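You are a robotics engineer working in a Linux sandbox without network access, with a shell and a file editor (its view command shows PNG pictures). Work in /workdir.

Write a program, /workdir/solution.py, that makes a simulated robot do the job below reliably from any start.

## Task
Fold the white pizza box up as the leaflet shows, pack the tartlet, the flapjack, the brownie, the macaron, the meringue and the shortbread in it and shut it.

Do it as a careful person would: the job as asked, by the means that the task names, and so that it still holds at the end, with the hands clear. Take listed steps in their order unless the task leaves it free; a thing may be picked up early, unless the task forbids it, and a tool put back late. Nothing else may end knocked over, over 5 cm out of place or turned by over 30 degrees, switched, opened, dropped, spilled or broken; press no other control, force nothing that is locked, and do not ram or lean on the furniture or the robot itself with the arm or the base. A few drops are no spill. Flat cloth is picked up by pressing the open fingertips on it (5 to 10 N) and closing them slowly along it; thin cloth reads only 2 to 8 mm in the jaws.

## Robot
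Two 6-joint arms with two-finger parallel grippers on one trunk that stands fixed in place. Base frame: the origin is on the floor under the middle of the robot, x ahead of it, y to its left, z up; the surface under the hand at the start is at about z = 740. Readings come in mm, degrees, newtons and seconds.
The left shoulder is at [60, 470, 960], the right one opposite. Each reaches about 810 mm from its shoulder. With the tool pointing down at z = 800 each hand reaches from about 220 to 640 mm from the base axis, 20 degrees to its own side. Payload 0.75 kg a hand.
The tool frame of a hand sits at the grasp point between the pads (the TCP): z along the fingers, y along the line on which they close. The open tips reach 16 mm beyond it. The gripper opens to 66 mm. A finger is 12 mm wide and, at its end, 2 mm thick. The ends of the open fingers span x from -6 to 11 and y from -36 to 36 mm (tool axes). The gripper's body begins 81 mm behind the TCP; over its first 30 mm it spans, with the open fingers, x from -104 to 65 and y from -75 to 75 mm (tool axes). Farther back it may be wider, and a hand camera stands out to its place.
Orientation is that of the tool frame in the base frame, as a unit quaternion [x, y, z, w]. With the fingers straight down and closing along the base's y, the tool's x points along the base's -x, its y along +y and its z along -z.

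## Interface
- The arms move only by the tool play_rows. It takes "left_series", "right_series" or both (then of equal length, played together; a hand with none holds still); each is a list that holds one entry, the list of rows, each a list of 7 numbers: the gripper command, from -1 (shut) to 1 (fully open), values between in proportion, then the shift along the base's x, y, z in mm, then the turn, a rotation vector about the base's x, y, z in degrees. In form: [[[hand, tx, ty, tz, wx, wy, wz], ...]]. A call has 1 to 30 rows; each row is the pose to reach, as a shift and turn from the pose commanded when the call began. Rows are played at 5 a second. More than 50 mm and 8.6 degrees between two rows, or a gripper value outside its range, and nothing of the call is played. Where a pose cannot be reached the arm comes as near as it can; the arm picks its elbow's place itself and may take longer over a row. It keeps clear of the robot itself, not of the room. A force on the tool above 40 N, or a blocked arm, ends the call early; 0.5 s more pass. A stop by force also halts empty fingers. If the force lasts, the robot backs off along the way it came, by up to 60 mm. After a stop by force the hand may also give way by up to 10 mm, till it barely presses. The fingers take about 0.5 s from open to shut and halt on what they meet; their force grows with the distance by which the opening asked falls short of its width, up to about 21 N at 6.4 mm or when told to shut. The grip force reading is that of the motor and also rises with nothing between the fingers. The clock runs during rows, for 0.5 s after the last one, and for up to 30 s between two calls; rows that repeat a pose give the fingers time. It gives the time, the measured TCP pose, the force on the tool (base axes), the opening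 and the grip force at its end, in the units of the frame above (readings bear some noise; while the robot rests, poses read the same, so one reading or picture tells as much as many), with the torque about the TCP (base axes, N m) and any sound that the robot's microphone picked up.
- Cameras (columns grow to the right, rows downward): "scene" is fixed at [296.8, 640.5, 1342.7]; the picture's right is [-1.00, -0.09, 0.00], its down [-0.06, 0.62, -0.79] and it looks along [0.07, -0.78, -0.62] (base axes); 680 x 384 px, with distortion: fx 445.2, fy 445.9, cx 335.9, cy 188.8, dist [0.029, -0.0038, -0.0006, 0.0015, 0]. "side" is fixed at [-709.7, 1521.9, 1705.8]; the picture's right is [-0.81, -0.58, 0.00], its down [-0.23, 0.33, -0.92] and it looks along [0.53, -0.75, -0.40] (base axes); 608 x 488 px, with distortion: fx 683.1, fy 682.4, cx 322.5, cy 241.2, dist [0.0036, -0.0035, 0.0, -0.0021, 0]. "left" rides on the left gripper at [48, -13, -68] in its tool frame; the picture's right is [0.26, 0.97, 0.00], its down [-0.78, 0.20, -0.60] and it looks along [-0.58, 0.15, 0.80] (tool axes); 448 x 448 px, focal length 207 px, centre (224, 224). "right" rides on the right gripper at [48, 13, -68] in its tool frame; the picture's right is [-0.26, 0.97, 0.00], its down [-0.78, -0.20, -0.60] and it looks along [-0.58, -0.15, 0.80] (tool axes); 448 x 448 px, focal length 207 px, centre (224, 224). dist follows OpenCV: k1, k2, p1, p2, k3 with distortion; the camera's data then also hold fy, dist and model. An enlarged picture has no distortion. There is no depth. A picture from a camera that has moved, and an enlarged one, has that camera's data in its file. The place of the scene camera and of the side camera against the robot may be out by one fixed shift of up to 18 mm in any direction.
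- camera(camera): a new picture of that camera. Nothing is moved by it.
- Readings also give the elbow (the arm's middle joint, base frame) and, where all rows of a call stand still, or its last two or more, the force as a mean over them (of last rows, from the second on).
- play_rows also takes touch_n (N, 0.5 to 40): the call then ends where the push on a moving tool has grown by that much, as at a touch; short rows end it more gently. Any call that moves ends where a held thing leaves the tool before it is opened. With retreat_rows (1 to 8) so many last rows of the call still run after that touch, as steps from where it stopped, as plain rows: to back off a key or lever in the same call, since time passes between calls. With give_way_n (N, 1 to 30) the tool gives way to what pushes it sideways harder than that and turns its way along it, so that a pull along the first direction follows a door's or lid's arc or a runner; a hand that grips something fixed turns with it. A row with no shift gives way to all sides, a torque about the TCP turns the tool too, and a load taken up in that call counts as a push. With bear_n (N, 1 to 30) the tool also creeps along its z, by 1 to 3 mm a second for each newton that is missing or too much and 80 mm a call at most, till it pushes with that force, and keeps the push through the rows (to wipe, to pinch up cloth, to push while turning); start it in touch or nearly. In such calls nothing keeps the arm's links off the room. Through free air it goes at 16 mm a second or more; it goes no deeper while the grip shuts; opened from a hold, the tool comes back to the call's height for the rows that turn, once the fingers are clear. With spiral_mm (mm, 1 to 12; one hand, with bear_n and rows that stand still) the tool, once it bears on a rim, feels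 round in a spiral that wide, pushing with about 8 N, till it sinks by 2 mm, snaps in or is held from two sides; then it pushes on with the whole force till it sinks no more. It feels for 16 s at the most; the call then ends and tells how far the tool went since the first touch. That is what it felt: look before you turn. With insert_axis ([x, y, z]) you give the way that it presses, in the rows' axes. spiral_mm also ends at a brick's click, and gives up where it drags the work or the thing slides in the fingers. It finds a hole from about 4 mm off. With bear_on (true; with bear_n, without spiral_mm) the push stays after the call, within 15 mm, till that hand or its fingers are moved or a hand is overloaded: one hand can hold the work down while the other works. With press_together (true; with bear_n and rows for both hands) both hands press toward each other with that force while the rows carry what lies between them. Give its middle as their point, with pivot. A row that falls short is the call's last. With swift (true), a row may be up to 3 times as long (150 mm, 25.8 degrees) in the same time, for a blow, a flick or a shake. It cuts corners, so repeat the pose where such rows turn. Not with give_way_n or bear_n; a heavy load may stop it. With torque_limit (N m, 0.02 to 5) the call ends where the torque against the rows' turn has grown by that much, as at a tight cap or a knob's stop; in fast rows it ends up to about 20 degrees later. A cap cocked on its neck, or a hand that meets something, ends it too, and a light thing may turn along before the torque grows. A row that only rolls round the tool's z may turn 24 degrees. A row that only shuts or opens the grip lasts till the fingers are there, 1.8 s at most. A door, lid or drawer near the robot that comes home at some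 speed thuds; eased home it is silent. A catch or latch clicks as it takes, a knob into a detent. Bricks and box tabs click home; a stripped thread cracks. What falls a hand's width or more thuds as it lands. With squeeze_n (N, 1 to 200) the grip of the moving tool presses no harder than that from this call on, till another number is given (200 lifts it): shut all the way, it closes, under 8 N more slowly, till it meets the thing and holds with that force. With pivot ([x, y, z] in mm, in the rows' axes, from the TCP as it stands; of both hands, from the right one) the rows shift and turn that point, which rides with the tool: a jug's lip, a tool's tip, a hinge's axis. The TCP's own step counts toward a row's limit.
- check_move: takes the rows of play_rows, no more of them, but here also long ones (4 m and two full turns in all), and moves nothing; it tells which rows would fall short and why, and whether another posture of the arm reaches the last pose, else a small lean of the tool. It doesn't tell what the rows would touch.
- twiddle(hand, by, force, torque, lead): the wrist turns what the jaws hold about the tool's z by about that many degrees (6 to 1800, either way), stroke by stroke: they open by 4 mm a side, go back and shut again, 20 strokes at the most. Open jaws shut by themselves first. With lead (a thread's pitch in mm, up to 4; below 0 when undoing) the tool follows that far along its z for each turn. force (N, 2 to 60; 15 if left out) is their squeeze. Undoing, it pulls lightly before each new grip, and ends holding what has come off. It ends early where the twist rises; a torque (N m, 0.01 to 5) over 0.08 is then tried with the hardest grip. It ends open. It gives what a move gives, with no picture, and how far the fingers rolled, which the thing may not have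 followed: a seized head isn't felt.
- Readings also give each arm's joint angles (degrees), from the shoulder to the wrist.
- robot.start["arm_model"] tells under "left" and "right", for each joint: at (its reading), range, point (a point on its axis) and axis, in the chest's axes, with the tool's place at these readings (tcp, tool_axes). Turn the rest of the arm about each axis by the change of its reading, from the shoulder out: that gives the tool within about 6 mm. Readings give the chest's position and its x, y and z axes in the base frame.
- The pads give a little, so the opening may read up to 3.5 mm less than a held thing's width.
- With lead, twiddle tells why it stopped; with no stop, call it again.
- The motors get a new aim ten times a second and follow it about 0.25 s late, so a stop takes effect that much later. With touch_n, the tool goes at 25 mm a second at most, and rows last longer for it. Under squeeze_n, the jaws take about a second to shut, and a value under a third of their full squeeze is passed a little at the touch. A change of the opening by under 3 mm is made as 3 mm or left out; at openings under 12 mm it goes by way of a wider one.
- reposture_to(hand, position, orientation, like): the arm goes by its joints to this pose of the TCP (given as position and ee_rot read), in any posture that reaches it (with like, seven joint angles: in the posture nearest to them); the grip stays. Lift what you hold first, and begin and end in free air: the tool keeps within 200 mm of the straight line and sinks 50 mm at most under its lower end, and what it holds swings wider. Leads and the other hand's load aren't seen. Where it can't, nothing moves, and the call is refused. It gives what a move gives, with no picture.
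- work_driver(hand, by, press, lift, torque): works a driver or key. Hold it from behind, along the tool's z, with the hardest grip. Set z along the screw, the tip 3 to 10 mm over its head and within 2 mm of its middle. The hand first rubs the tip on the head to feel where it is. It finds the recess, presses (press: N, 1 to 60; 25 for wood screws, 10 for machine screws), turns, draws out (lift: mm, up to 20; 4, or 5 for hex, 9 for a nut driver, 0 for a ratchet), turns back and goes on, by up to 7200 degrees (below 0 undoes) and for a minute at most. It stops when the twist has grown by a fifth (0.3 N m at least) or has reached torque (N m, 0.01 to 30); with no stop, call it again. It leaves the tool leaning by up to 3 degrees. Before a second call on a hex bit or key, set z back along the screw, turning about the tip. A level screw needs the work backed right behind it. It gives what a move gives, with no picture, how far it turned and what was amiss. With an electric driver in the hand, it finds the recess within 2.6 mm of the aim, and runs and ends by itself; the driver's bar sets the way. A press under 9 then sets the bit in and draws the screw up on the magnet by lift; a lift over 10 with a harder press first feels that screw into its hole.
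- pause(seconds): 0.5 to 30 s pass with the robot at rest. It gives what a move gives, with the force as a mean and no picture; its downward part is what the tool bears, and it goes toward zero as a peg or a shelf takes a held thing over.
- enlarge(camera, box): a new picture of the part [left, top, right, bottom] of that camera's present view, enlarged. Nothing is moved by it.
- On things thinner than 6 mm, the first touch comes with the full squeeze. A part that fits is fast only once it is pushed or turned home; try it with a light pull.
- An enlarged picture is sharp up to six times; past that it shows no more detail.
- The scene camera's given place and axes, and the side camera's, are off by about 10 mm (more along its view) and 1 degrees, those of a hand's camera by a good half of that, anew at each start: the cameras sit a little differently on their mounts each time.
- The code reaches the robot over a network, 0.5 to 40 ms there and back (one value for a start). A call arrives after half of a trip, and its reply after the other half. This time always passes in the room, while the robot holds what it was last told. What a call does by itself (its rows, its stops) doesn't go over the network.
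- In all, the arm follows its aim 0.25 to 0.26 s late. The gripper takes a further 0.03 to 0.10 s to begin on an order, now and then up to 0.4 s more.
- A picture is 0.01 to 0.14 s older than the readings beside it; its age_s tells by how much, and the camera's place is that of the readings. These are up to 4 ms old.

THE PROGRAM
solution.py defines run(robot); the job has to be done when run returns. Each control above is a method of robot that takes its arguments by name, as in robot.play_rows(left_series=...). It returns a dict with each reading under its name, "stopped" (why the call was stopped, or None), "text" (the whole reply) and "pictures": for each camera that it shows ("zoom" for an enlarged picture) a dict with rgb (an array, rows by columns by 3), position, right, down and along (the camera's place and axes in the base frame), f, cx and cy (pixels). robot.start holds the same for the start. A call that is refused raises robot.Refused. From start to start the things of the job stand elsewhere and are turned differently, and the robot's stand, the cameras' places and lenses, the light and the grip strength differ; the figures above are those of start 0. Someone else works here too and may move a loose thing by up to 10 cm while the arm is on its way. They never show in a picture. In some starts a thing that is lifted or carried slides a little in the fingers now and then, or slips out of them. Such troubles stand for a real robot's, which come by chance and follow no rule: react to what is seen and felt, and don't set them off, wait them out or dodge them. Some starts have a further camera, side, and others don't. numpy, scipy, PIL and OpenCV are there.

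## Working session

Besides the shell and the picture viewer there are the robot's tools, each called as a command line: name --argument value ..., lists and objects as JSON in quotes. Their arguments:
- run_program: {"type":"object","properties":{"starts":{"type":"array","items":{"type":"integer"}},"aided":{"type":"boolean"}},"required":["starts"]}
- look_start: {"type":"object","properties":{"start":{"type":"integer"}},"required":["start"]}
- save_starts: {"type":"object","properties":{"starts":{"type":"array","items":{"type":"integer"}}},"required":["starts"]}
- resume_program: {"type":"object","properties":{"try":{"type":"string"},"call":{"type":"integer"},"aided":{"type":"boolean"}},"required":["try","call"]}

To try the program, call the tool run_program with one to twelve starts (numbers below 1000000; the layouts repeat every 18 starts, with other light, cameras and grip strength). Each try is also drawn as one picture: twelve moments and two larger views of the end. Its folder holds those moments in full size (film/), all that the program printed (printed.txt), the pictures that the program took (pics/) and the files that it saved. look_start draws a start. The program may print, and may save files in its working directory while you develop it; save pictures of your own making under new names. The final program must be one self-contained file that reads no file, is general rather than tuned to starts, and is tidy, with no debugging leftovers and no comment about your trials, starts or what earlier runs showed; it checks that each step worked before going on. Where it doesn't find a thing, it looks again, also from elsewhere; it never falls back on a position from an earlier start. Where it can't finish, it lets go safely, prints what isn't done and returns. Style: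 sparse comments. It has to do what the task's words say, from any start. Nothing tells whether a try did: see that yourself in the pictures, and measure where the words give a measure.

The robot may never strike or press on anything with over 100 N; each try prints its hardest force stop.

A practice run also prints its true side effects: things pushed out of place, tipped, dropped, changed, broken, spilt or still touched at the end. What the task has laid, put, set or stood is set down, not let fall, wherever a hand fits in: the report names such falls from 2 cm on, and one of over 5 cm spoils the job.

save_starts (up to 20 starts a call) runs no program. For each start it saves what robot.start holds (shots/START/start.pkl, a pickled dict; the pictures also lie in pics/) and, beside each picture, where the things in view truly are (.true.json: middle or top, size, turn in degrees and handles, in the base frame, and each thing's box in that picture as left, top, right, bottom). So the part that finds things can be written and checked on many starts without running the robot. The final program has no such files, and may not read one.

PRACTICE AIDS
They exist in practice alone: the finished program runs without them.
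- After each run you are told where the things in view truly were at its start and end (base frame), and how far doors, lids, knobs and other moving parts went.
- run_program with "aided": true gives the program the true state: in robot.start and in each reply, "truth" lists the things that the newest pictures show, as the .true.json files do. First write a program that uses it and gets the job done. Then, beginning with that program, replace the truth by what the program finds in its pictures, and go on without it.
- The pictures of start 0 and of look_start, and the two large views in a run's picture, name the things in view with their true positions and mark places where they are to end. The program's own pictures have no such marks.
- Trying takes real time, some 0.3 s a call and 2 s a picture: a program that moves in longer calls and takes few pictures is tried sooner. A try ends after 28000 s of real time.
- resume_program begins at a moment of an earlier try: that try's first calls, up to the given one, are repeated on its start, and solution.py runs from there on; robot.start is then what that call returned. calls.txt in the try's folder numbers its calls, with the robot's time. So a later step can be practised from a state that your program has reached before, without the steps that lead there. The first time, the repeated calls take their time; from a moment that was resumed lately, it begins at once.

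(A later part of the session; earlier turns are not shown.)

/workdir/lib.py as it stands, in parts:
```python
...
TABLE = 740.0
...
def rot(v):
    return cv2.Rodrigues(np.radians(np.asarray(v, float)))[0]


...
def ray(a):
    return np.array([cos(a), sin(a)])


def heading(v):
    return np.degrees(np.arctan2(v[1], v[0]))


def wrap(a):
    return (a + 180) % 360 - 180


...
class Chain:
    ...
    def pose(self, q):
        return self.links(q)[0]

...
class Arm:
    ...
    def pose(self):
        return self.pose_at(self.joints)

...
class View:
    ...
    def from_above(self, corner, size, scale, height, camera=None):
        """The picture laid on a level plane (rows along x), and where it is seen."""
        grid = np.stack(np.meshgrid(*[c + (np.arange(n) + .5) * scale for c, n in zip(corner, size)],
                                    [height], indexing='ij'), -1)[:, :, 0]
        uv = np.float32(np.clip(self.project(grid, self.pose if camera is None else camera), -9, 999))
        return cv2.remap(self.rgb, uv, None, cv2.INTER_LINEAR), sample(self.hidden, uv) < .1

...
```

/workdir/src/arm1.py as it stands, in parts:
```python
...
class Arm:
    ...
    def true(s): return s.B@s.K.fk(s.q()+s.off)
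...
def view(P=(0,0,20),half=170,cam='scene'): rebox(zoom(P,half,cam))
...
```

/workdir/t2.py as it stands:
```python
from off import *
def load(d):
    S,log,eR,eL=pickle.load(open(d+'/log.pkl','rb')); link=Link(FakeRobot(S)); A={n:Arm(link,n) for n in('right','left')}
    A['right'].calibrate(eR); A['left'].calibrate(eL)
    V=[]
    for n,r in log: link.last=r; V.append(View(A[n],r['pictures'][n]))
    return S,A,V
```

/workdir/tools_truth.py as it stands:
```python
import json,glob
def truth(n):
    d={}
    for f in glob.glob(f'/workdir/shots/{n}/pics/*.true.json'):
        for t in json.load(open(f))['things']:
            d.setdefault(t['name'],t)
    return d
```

View /workdir/v/lay.png

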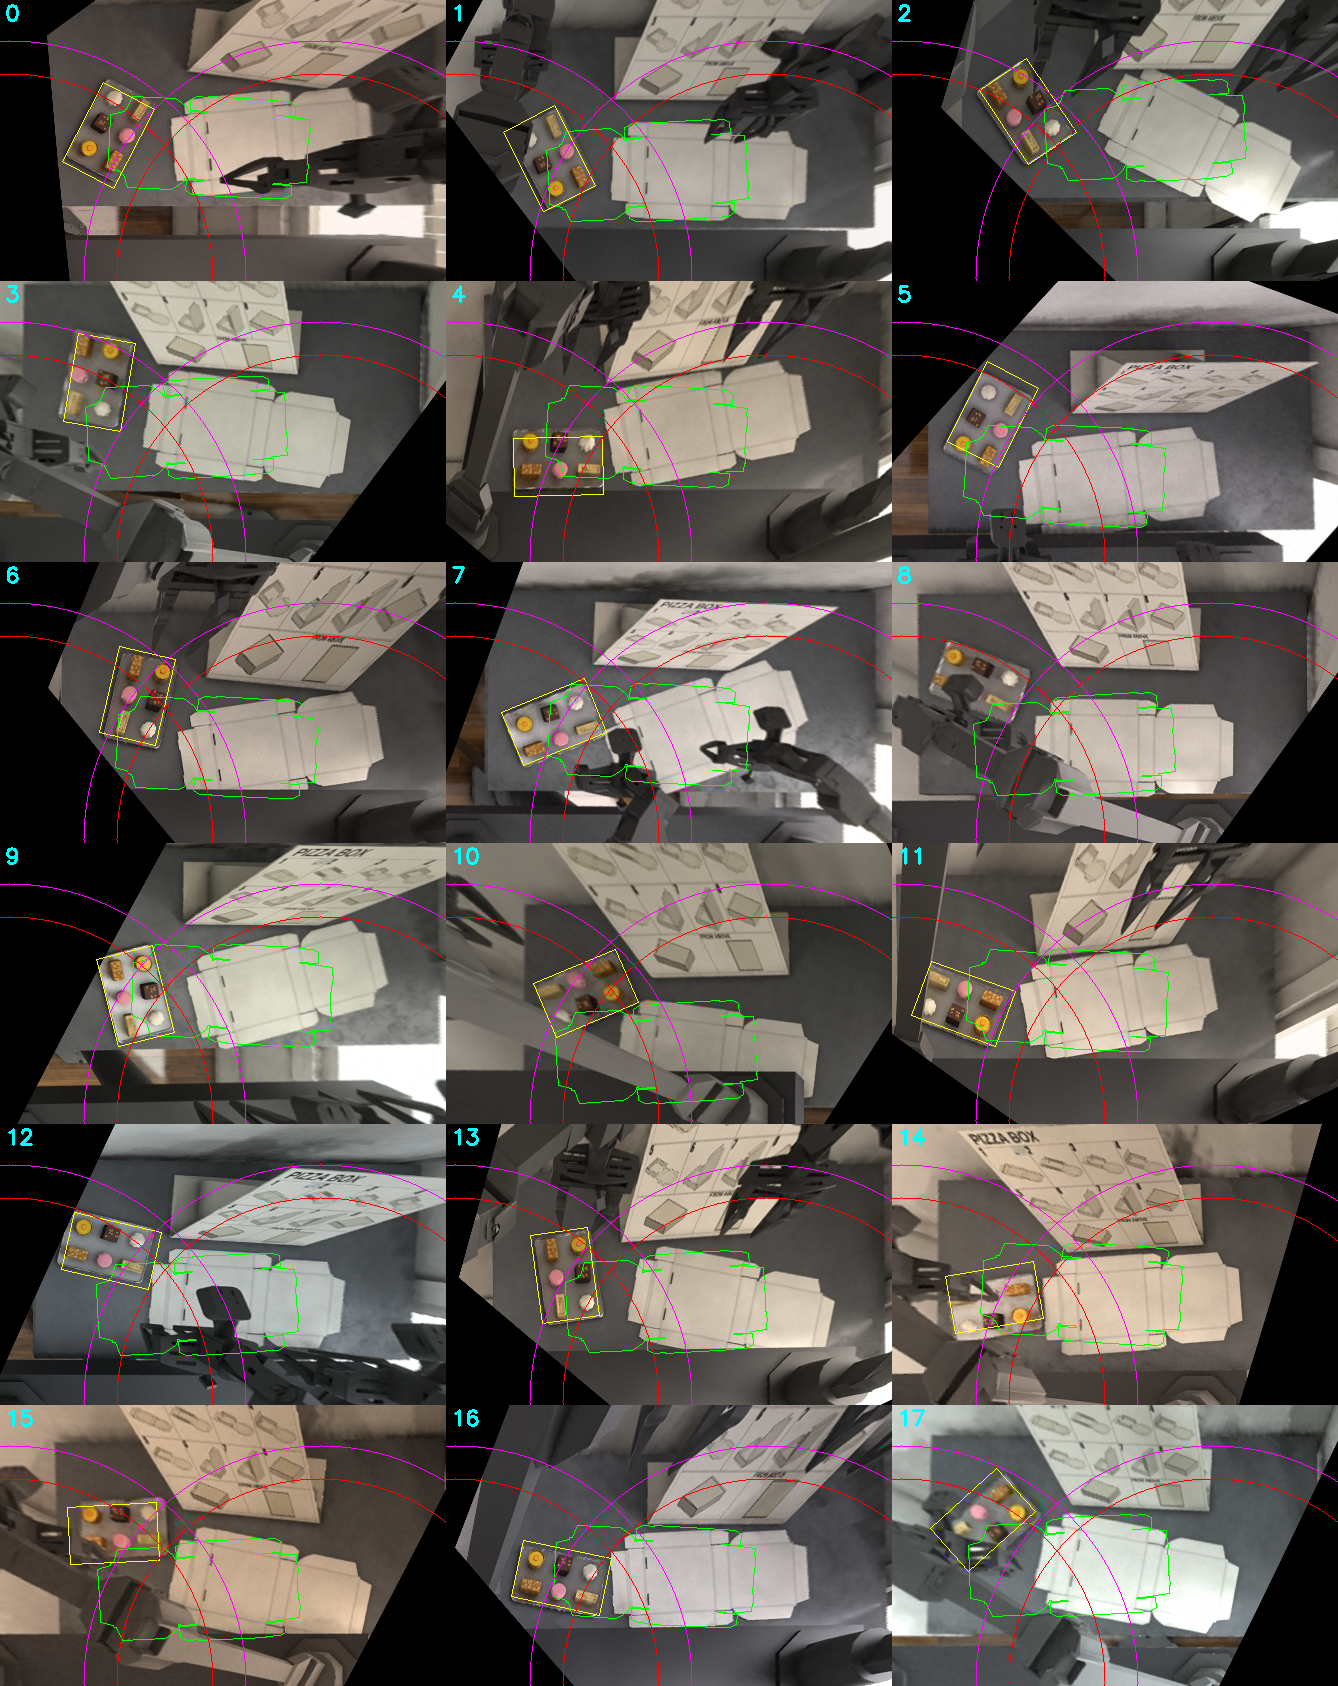

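```bash
cd /workdir; for r in 038 039 040 041 043 044 045 046 047 048 049 050 052 053 054 055 056 058 059 060 061 062 063; do echo "=== $r"; f=$(ls -d runs/${r}_*)/solution.py; grep -v '^RESUME' $f | awk '/^def main/{p=1} p' | tail -n +2| cut -c1-200 | head -12; done 2>&1 | head -150
```

```text
=== 038
    L.fly(tf(down(-60),[100,170,1050])); view()
    drag(R,(0,30),(405,-212),180)
    for a in [('left side',(-101.5,20),180,48.1,-1),('right side',(101.5,0),0,48.1,1)]:
        print(a); f=Flap(R,*a); f.wall()
        if a[4]<0: call('pause',seconds=15)
        f.back(60); f.away(); view()
=== 039
    view()
    for a in [('left side',(-101.5,20),180,48.1,-1),('right side',(101.5,0),0,48.1,1)]:
        print(a); f=Flap(R,*a); f.raise_(); f.shut()
        if a[4]<0: call('pause',seconds=15)
        f.back(60); f.away(); view()
=== 040
    view()
    for a,h in [(('right side',(101.5,0),0,48.1,1),30),(('left side',(-101.5,20),180,48.1,-1),30)]:
        print(a); f=Flap(R,*a); f.fold(h); view()
=== 041
    view()
    f=Flap(R,'left side',(-101.5,20),180,48.1,-1); f.fold(30); view()
=== 043
    drag(R,(0,0),(430,-190),-178,14); view()
    for sx,sy in ((1,-1),(-1,-1),(1,1),(-1,1)):
        print('ear',sx,sy); ear(R,sx,sy); view()
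=== 044
    drag(R,(0,0),(385,-160),-180,14); view()
    pin(R,(0,15))
    f=Front(L); print(f.sgn)
    L.fly(f.P(-112,70,30,0),w=0); L.go(f.P(-112,8,30,0),step=15); L.settle(); f.state=np.array([-112,8,30,0.])
    f.F[:]=0,0,-4; f.track([(-112,1,30,0)]*2,0); f.F[:]=0,4,-3; f.track([(-101,1,30,0)]*2,0); f.F[:]=0,10,-1; f.track([(-101,1,30,0)]*2,0); f.look()
    f.F[:]=0,10,3; f.track([(-101,5,30,0),(-100.5,10,30,0),(-100,15,30,0),(-99,20,30,0)],0); f.look()
    f.F[:]=0,6,3; f.track([(-94,32,30,0),(-86,42,30,0)],0); f.look()
    f.track([(-70,52,30,0),(-45,64,30,0),(-20,74,30,0)]); f.look()
    f.track([(-5,82,30,0)]); f.look()
=== 045
    f=Front(L); f.lift()
    L.go(f.P(-112,20,30,0),w=0); f.at(-105,18,30,0)
    f.F[:]=0,3,2; f.track([(-85,30,30,0),(-70,46,30,0),(-45,64,30,0),(-20,74,30,0)]); f.look()
    f.track([(-5,82,30,0)]); f.look()
=== 046
    f=Front(L); f.lift()
    for p in [(0,80,30,0),(12,80,30,14),(24,74,30,30),(34,63,30,42),(38,50,30,48),(38,50,30,48)]:
        f.track([p]); f.look()
=== 047
    f=Front(L); f.lift()
    f.at(-115,70,30,0); f.at(-108,20,30,0)
    f.F[:]=0,4,0; f.track([(-75,35,30,0),(-55,52,30,0)],0); f.look()
    f.track([(-35,64,30,0),(-15,76,30,0)]); f.look()
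    for p in [(0,80,30,0),(12,80,30,14),(24,74,30,30),(34,63,30,42),(38,50,30,48),(38,50,30,48)]:
        f.track([p],.4); f.look()
=== 048
    f=Front(L); f.lift()
    f.at(-115,70,30,0); f.at(-108,20,30,0)
    f.F[:]=0,3,0; f.track([(-75,35,30,0),(-55,52,30,0)],0); f.look()
    f.track([(-35,64,30,0),(-15,76,30,0)]); f.look()
    for p in [(0,80,30,0),(12,80,30,14),(24,74,30,30),(34,63,30,42),(38,50,30,48),(38,50,30,48)]:
        f.track([p],.4); f.look()
=== 049
    f=Front(L); f.dz=-2.4; f.state=np.array([38,50,30,48.]); f.F[:]=0,-2,-13
    for p in [(40,45,30,50),(40,40,28,50),(38,34,26,46)]:
        f.track([p],.5); f.look()
    unhold(R,90)
    for p in [(36,28,20,42),(32,22,14,36),(26,16,8,28),(20,12,2,20),(14,10,0,12)]:
        f.track([p],.5); f.look()
    f.F[:]=0,0,-3; f.track([(10,10,-2,0)]*4,0); f.look()
=== 050
    drag(R,(0,0),(430,-190),-178,14); view()
    for a in [('right side',(101.5,0),0,48.1,1),('left side',(-101.5,20),180,48.1,-1)]:
        f=Flap(R,*a); f.flatten(W.ang[a[0]],high=90); view()
    for sx,sy in ((1,-1),(-1,-1),(1,1),(-1,1)):
        print('ear',sx,sy); ear(R,sx,sy,10); view()
=== 052
    drag(R,(0,0),(365,-145),-180,14); view()
    pin(R,(0,20))
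    f=Front(L,15); f.lift(); f.over()
=== 053
    f=Front(L,15); f.state=np.array([39,44,28,48.]); f.F[:]=0,-2,-3; f.dz=-2
    f.sgn=1 if abs(gap(f.P(39,44,28,48),L.true())[1])<90 else -1
    for p in [(34,34,26,46),(32,28,20,42),(28,22,14,36),(24,16,8,30),(20,12,2,24),(14,10,0,18)]:
        f.track([p],.5); f.look()
    view()
=== 054
    f=Front(L,15); f.state=np.array([14,10,0,18.]); f.F[:]=0,-3,-3; f.dz=-2
    f.sgn=1 if abs(gap(f.P(*f.state),L.true())[1])<90 else -1
    for p in [(12,10,0,14),(10,10,0,11),(9,10,0,6),(9,10,0,0)]:
        f.track([p,p],.3); f.look(); print(W.last['text'][-300:] if 0 else '')
    call('pause',seconds=3); f.look()
    f.F[:]=0
    f.track([(14,10,0,20),(22,10,0,36)],0); f.look()
    f.at(22,90,0,36); f.look()
    view()
=== 055
    f=Front(L,15); f.state=np.array([14,10,0,18.]); f.F[:]=0,-2,0; f.dz=-2
    f.sgn=1 if abs(gap(f.P(*f.state),L.true())[1])<90 else -1
    for p in [(14,28,0,18),(10,28,0,11),(7,28,0,0)]:
        f.track([p,p],.3); f.look()
    for z,F in ((26,10),(22,15),(16,20),(10,22)):
        f.F[:]=0,0,-F; f.track([(6,z,0,0)]*2,0); f.look(); print([l for l in W.last['text'].split('\n') if ':' not in l or 'sound' in l])
    view()
=== 056
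    f=Front(L,15); f.state=np.array([39,44,28,48.]); f.F[:]=0,-2,-3; f.dz=-2
    f.sgn=1 if abs(gap(f.P(39,44,28,48),L.true())[1])<90 else -1
    f.F[:]=0,0,-3
    for p in [(30,42,20,44),(20,49,12,36),(14,52,5,26)]:
        f.track([p],0); f.look()
    for p,F in [((14,49,5,26),(0,-12)),((14,46,5,26),(-2,-20)),((13,43,5,24),(-5,-25)),((12,40,5,20),(-8,-25)),((12,36,5,18),(-8,-22))]:
        f.F[1:]=F; f.track([p,p],0); f.look()
    f.F[:]=0,-3,-4
    for p in [(24,16,5,30),(18,12,2,22),(13,10,0,16),(9,10,0,6),(9,10,0,0)]:
        f.track([p],.3); f.look()
    view()
=== 058
    L.go(tf(None,[0,0,60])@L.goal); L.fly(tf(down(-60),[100,170,1050]))
    drag(R,(0,200),(435,-130),-178,14); view((0,200,20),250)
    f=Flap(R,'right lid wing',(98.3,270),0,39.1,1); print('roll',roll(R,f.P(0,0,50)))
    f.fold(0); view((0,200,20),250)
    f.flatten(W.ang['right lid wing'],high=70); view((0,200,20),250)
=== 059
    f=Flap(R,'left lid wing',(-98.3,270),180,39.1,-1); print('roll',roll(R,f.P(0,0,50)))
    f.fold(0); view((0,200,20),250)
    f.flatten(W.ang['left lid wing'],high=70); view((0,200,20),250)
    f=Flap(R,'lid flap',(0,357.4),90,39.6,-1); print('roll',roll(R,f.P(0,0,50)))
    f.fold(0); view((0,200,20),250)
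=== 060
    print(W.last['right_joint angles'])
    drag(R,(0,200),(425,-100),-180,14); view((0,200,20),250)
    f=Flap(R,'left lid wing',(-98.3,270),180,39.1,-1,lean=-15)
    f.flatten(W.ang['left lid wing'],high=70); view((0,200,20),250); print(W.last['right_joint angles'])
=== 061
    drag(R,(0,200),(415,-85),178,16); view((0,200,20),250)
    f=Flap(R,'left lid wing',(-98.3,270),180,39.1,-1,lean=-15)
    f.flatten(W.ang['left lid wing'],high=70,wait=4); view((0,200,20),250); print(W.last['right_joint angles'])
=== 062
    big=lambda:view((0,100,90),230)
    Rl=rv([0,12,0])@rv([30,0,0])@down(-90); Rl=Rl if abs(roll(L,tipT([0,0,0],Rl)))<90 else Rl@rv([0,0,180]); print('roll',roll(L,tipT([0,0,0],Rl)))
    hold(L,(10,10,5),F=18,R=Rl)
    a6=W.ang['lid flap']
    def G(a,d=357.4+20): return tipT(app(flapT(a,0,a6),[0,d,1.4]),rv([a+a6-90,0,0])@down(0))
    print('roll',roll(R,G(0)))
    R.fly(G(0,440),w=30); R.go(G(0),step=15); R.settle(); R.play([G(0)]*4,[0]*4,tag='pinch',squeeze_n=10)
    for a in (15,30,45,55):
        R.play([G(t) for t in np.linspace(a-12,a,5)],tag='lift'); big()
    R.play([G(t) for t in np.linspace(52,25,8)],tag='back'); R.play([G(25)]*3,[30]*3,squeeze_n=200); R.go(G(25,440),step=15); big()
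=== 063
    big=lambda:view((0,100,90),230)
    Rl=rv([0,12,0])@rv([30,0,0])@down(-90)
    hold(L,(10,10,5),F=18,R=Rl)
    a6=W.ang['lid flap']
    def G(a,d=357.4+20): return tipT(app(flapT(a,0,a6),[0,d,1.4]),rv([a+a6-90,0,0])@down(180))
    R.fly(G(0,440),w=30); R.go(G(0),step=15); R.settle(); R.play([G(0)]*4,[0]*4,tag='pinch',squeeze_n=10)
```

```bash
cd /workdir; cat > p/e_food.py <<'E'


# ---------------------------------------------------------------- the pastries

# length (0 if round), width, height, hue and strength of the colour
PASTRIES = {
    'tartlet': (0, 50, 18, 73, 1.1), 'flapjack': (60, 32, 18, 62, .62), 'brownie': (44, 44, 20, 36, .35),
    'macaron': (0, 42, 21, -15, .41), 'meringue': (0, 44, 21, 0, 0), 'shortbread': (66, 26, 16, 69, .37),
}


def chroma(rgb):
    return -np.diff(np.log(np.float32(rgb) + 10), axis=-1)


def beyond_outline(name, yaw, points):
    """How far the points lie outside a pastry that stands at the origin."""
    length, width = PASTRIES[name][:2]
    if not length:
        return np.linalg.norm(points, axis=-1) - width / 2
    return (abs(points @ rot(Z * yaw)[:2, :2]) - (length / 2, width / 2)).max(-1)


def match_pastry(view, name, middle, half, scale, yaws):
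    """The best score in a square on the table, and the x, y and yaw that give it."""
    length, width, height, hue, strength = PASTRIES[name]
    corner, size = np.asarray(middle) - half, (int(2 * half / scale),) * 2
    rgb, seen = view.from_above(corner, size, scale, TABLE + 3 + height * (.5 if strength else .25))
    colour = cv2.GaussianBlur(chroma(rgb) - view.cast, (0, 0), 1.5 / scale)
    vivid = np.linalg.norm(colour, axis=-1) + 1e-6
    unlike = {other: np.hypot(wrap(heading(colour.T).T - h) / 12, np.log(vivid / s) / .28)
              for other, (*_, h, s) in PASTRIES.items() if s}
    coloured = np.float32(np.clip(vivid * 8 - .9, 0, 1) * seen)
    grid = (np.indices((int(110 / scale) | 1,) * 2).transpose(1, 2, 0) - int(55 / scale)) * scale
    eye = view.pose[:3, 3] - (*middle, TABLE)
    parallax = .4 * height * eye[:2] / eye[2] * (half < 100)

    def mean(image, where):
        return cv2.filter2D(np.float32(image), -1, np.float32(where / where.sum()), borderType=cv2.BORDER_CONSTANT)

    best = (-np.inf,)
    for yaw in yaws if length else [0]:
        if strength:
            out = np.min([beyond_outline(name, yaw, grid + t * parallax) for t in (-1, 0, 1)], 0) - scale
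            own = unlike[name] <= np.minimum(np.min(list(unlike.values()), 0), 3)
            inside, ring = np.clip(1 - out / 2, 0, 1), np.clip(out / 2, 0, 1) * (out < 8)
            score = mean(coloured, inside) - mean(coloured, ring) + np.minimum(2 * mean(own * coloured, inside), .6) - .6
        else:
            out = beyond_outline(name, yaw, grid)
            light = cv2.GaussianBlur(np.log(np.float32(rgb).mean(2) + 10), (0, 0), 1 / scale)
            slopes, score = np.stack(np.gradient(light, scale), -1), -2 * mean(coloured, out < 3) - .5
            for a in range(0, 360, 20):
                step = np.clip(70 * (abs(slopes @ ray(a)) - .7 * abs(slopes @ ray(a + 90))), 0, 1) * seen
                score += mean(step, (abs(out + 1.5) < 2) & (abs(wrap(heading(grid.T).T - a)) <= 10)) / 13
        score[mean(seen, out < 3) < .95] = -1
        if score.max() > best[0]:
            best = score.max(), *(corner + (np.array(np.unravel_index(score.argmax(), size)) + .5) * scale), yaw
    return best


def find_pastry(view, name, near, within):
    """x, y and yaw of the pastry, or None."""
    score, *rough = match_pastry(view, name, near[:2], within + 45, 2.5, range(0, 180, 15))
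    if score > .2:
        score, *place = match_pastry(view, name, rough[:2], 60, 1, rough[2] + np.arange(-12, 13, 2))
        if score > .55:
            return np.array(place)
E
cat > t8.py <<'E'
from t2 import *
from tools_truth import truth
for d in sorted(glob.glob('runs/085_start*')):
    n=int(d.split('start')[1])
    if d=='runs/085_start10': continue
    S,A,V=load(d); T=truth(n); print(n)
    for v in V[9:13]:
        out=[];t=time.time()
        for k in PASTRIES:
            sc,*r=match_pastry(v,k,(460,180),300,2.5,range(0,180,15))
            s2,*p=match_pastry(v,k,r[:2],60,1,r[2]+np.arange(-12,13,2)); p=np.array(p)
            out.append('%s %.2f %.2f'%(np.r_[p[:2]-T[k]['centre'][:2],(p[2]-T[k]['yaw']+45)%90-45 if PASTRIES[k][0] else []].round().astype(int),sc,s2) if k in T else '?')
        print('    ',*out,'%.1fs'%(time.time()-t),sep=' | ')
E
python3 t8.py
```

```text
13
     | [3 0] 0.90 0.89 | [1 2 0] 0.86 0.91 | [-10   4 -26] 0.56 0.56 | [0 1] 0.89 0.91 | [-1 -3] 0.82 0.76 | [0 0 2] 0.84 0.85 | 1.1s
     | [2 3] 0.90 0.91 | [0 4 0] 0.84 0.92 | [ 0  1 -5] 0.75 0.79 | [-1  2] 0.91 0.92 | [ 2 17] 0.43 0.42 | [-2  2  2] 0.83 0.89 | 1.1s
     | [-266 -235] -0.60 -0.60 | [-257 -325  -18] -0.60 -0.60 | [ 124 -219   30] -0.60 -0.60 | [ 138 -310] -0.60 -0.60 | [ 253 -184] 0.39 0.32 | [ -90 -305  -16] -0.60 -0.60 | 1.1s
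     | [-269 -211] -0.60 -0.60 | [-255 -296  -18] -0.60 -0.60 | [-181 -197  -15] -0.60 -0.60 | [-177 -280] -0.60 -0.60 | [ -91 -178] 0.31 0.38 | [ -86 -275  -16] -0.60 -0.60 | 1.1s
14
     | [-1 -5] 0.89 0.87 | [ 0 -2  1] 0.82 0.90 | [-1 -3 -2] 0.75 0.75 | [-1  0] 0.89 0.90 | [  72 -186] 0.37 0.30 | [-1  1  0] 0.79 0.87 | 1.1s
     | [ 0 -1] 0.87 0.93 | [0 0 1] 0.83 0.91 | [-1  0  6] 0.74 0.77 | [-1  0] 0.89 0.91 | [-4  1] 0.69 0.61 | [-2  2  0] 0.81 0.85 | 1.1s
     | [ 20 -16] 0.22 0.23 | [-1  2  1] 0.80 0.91 | [ 95 -76   4] 0.12 0.05 | [ 12 -74] -0.00 -0.02 | [ 176 -279] 0.44 0.42 | [  31 -164    3] 0.10 0.30 | 1.1s
     | [ -37 -160] -0.60 -0.60 | [-116 -172   34] -0.60 -0.60 | [  26 -253   34] -0.60 -0.60 | [ -22 -257] -0.59 -0.60 | [ 430 -316] 0.42 0.36 | [ -96 -353   -8] -0.58 -0.60 | 1.1s
2
     | [1 5] 0.81 0.90 | [-2  7  2] 0.80 0.91 | [ 0  6 11] 0.77 0.73 | [-2  6] 0.87 0.89 | [ 99 223] 0.38 0.37 | [ 27 363 -30] 0.29 0.31 | 1.1s
     | [ 9 33] 0.13 0.15 | [-2  6  0] 0.85 0.91 | [-285  428  -29] 0.46 0.46 | [-2  6] 0.91 0.91 | [0 3] 0.76 0.71 | [-1  5  2] 0.86 0.89 | 1.1s
     | [-78 -84] -0.54 -0.53 | [ -31 -159  -32] -0.53 -0.53 | [  1 -36 -33] -0.39 -0.42 | [  40 -100] -0.51 -0.51 | [ -6 -39] 0.33 0.35 | [133 -49 -39] -0.52 -0.52 | 1.1s
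     | [-285 -226] -0.60 -0.60 | [-237 -302  -44] -0.60 -0.60 | [-213 -177  -41] -0.60 -0.60 | [-175 -250] -0.60 -0.60 | [-101  -77] -0.07 -0.16 | [ -95 -209  -42] -0.60 -0.60 | 1.1s
4
     | [ 10 -13] 0.88 0.94 | [ 98 -16   1] 0.05 0.08 | [  9 -15  -3] 0.75 0.77 | [ 91 -13] 0.18 0.19 | [  7 -18] 0.81 0.78 | [ 25 -20 -14] 0.26 0.29 | 1.1s
     | [  9 -10] 0.91 0.90 | [  9 -10  -1] 0.91 0.89 | [  8 -13   1] 0.73 0.79 | [  8 -12] 0.89 0.90 | [  6 -16] 0.85 0.83 | [  7 164  -1] 0.25 0.29 | 1.1s
     | [ 221 -348] -0.60 -0.60 | [ 312 -346   19] -0.60 -0.60 | [ 219 -258  -29] -0.60 -0.60 | [ 302 -260] -0.60 -0.60 | [ 253 -160] 0.48 0.46 | [ 294 -179   -9] -0.60 -0.60 | 1.1s
     | [ -98 -304] -0.60 -0.60 | [ -15 -307  -11] -0.60 -0.60 | [ -97 -216   -8] -0.60 -0.60 | [ 290 -288] -0.60 -0.60 | [ 262 -160] 0.49 0.45 | [   2 -124   36] -0.60 -0.60 | 1.1s
8
     | [-14 -16] 0.32 0.27 | [-2  3  1] 0.84 0.91 | [0 3 8] 0.79 0.77 | [-1  1] 0.90 0.90 | [1 0] 0.67 0.59 | [-1  0  1] 0.82 0.89 | 1.1s
     | [0 6] 0.81 0.91 | [-3  4  1] 0.75 0.92 | [ 0  5 -4] 0.86 0.79 | [-2  3] 0.89 0.91 | [-1  2] 0.77 0.64 | [-1  2  1] 0.83 0.90 | 1.1s
     | [-434 -400] -0.17 -0.22 | [-356 -430   15] -0.10 -0.09 | [-401 -318   -7] 0.42 0.42 | [-325 -346] -0.08 -0.16 | [ -88 -132] 0.43 0.40 | [-30 -26  27] 0.31 0.29 | 1.1s
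     | [  52 -414] -0.59 -0.60 | [ 155 -448   41] -0.59 -0.60 | [-369 -205  -19] -0.58 -0.57 | [ 175 -372] -0.60 -0.60 | [ -90 -129] 0.34 0.40 | [-267 -149  -24] -0.57 -0.55 | 1.1s
```

```bash
cd /workdir; ls runs/085_start4/pics | head -8; head -12 runs/085_start4/calls.txt | cut -c1-200; ls runs/080_start0/pics | head; du -sh runs; df -h /workdir | tail -1; python3 - <<'E'
import json
d=json.load(open('/workdir/shots/4/pics/000_right.true.json'))
for t in d['things'][:30]: print(t)
E
```

```text
000_left.json
000_left.png
000_right.json
000_right.png
000_scene.json
000_scene.png
000_side.json
000_side.png
1 1.3 s reposture_to
2 2.2 s play_rows
3 3.0 s reposture_to
4 4.5 s play_rows
5 5.7 s pause
6 5.7 s camera
7 7.5 s play_rows
8 8.7 s pause
9 8.7 s camera
10 10.2 s play_rows
11 11.4 s pause
12 11.4 s camera
1009_zoom.json
1009_zoom.png
1023_zoom.json
1023_zoom.png
1027_zoom.json
1027_zoom.png
1029_zoom.json
1029_zoom.png
1033_zoom.json
1033_zoom.png
1006M	runs
/dev/vda        252G  2.5G   79G   4% /
{'name': 'white pizza box', 'centre': [428.0, -202.0, 741.0], 'size': [203.0, 213.0, 3.0], 'yaw': -169.0, 'tilt': 0, 'foot_top_z': [740.0, 743.0], 'box': [114, 129, 248, 245]}
{'name': 'tartlet', 'centre': [379.0, 247.0, 753.0], 'size': [50.0, 50.0, 18.0], 'yaw': -175.0, 'tilt': 0, 'foot_top_z': [744.0, 762.0], 'box': [419, 108, 448, 143]}
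{'name': 'white pizza box inside', 'top': [429.0, -204.0, 743.0], 'size': [176.0, 176.0], 'yaw': -169.0}
{'name': 'flapjack', 'centre': [297.0, 246.0, 753.0], 'size': [60.0, 32.0, 18.0], 'yaw': -91.0, 'tilt': 0, 'foot_top_z': [744.0, 762.0], 'box': [428, 50, 448, 80]}
{'name': 'brownie', 'centre': [379.0, 161.0, 754.0], 'size': [44.0, 44.0, 20.0], 'yaw': 176.0, 'tilt': 0, 'foot_top_z': [744.0, 764.0], 'box': [360, 121, 402, 154]}
{'name': 'macaron', 'centre': [297.0, 160.0, 754.0], 'size': [42.0, 42.0, 21.0], 'yaw': -172.0, 'tilt': 0, 'foot_top_z': [744.0, 765.0], 'box': [372, 60, 410, 97]}
{'name': 'meringue', 'centre': [380.0, 75.0, 754.0], 'size': [44.0, 44.0, 21.0], 'yaw': -86.0, 'tilt': 0, 'foot_top_z': [744.0, 765.0], 'box': [310, 135, 338, 158]}
{'name': 'shortbread', 'centre': [298.0, 74.0, 752.0], 'size': [66.0, 26.0, 16.0], 'yaw': -93.0, 'tilt': 0, 'foot_top_z': [744.0, 760.0], 'box': [303, 81, 353, 109]}
{'name': 'small baking tray', 'centre': [338.0, 160.0, 744.0], 'size': [175.0, 270.0, 8.0], 'yaw': -179.0, 'tilt': 0, 'foot_top_z': [740.0, 748.0], 'box': [291, 23, 448, 175]}
{'name': 'white pizza box right front ear', 'centre': [281.0, -95.0, 741.0], 'handles': [[281.0, -72.0, 741.0]], 'moves': 'turns', 'axis': [0.98, 0.19, 0.0], 'pivot': [285.0, -124.0, 741.0], 'now': -0.0, 'shut_open': [90.0, 0.0], 'box': [195, 91, 238, 129]}
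{'name': 'white pizza box wall top', 'centre': [399.0, -47.0, 741.0], 'moves': 'turns', 'axis': [0.98, 0.19, 0.0], 'pivot': [400.0, -50.0, 741.0], 'now': 0.0, 'shut_open': [90.0, 0.0], 'box': [235, 118, 271, 212]}
{'name': 'white pizza box inner wall', 'centre': [394.0, -20.0, 741.0], 'handles': [[391.0, -5.0, 741.0]], 'moves': 'turns', 'axis': [0.98, 0.19, 0.0], 'pivot': [399.0, -44.0, 741.0], 'now': 0.0, 'shut_open': [90.0, 0.0], 'box': [239, 107, 293, 211]}
{'name': 'white pizza box front wall', 'centre': [404.0, -74.0, 741.0], 'moves': 'turns', 'axis': [0.98, 0.19, 0.0], 'pivot': [409.0, -97.0, 741.0], 'now': -0.0, 'shut_open': [90.0, 0.0], 'box': [209, 116, 269, 219]}
{'name': 'white pizza box right side', 'centre': [305.0, -225.0, 741.0], 'moves': 'turns', 'axis': [-0.19, 0.98, 0.0], 'pivot': [329.0, -221.0, 741.0], 'now': 0.0, 'shut_open': [90.0, 0.0], 'box': [99, 101, 207, 173]}
{'name': 'white pizza box left front ear', 'centre': [527.0, -49.0, 741.0], 'handles': [[514.0, -28.0, 741.0]], 'moves': 'turns', 'axis': [0.98, 0.19, 0.0], 'pivot': [533.0, -77.0, 741.0], 'now': -0.0, 'shut_open': [90.0, 0.0], 'box': [247, 212, 277, 235]}
{'name': 'white pizza box left side', 'centre': [552.0, -179.0, 741.0], 'moves': 'turns', 'axis': [0.19, -0.98, 0.0], 'pivot': [528.0, -183.0, 741.0], 'now': 0.0, 'shut_open': [90.0, 0.0], 'box': [169, 220, 254, 257]}
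```

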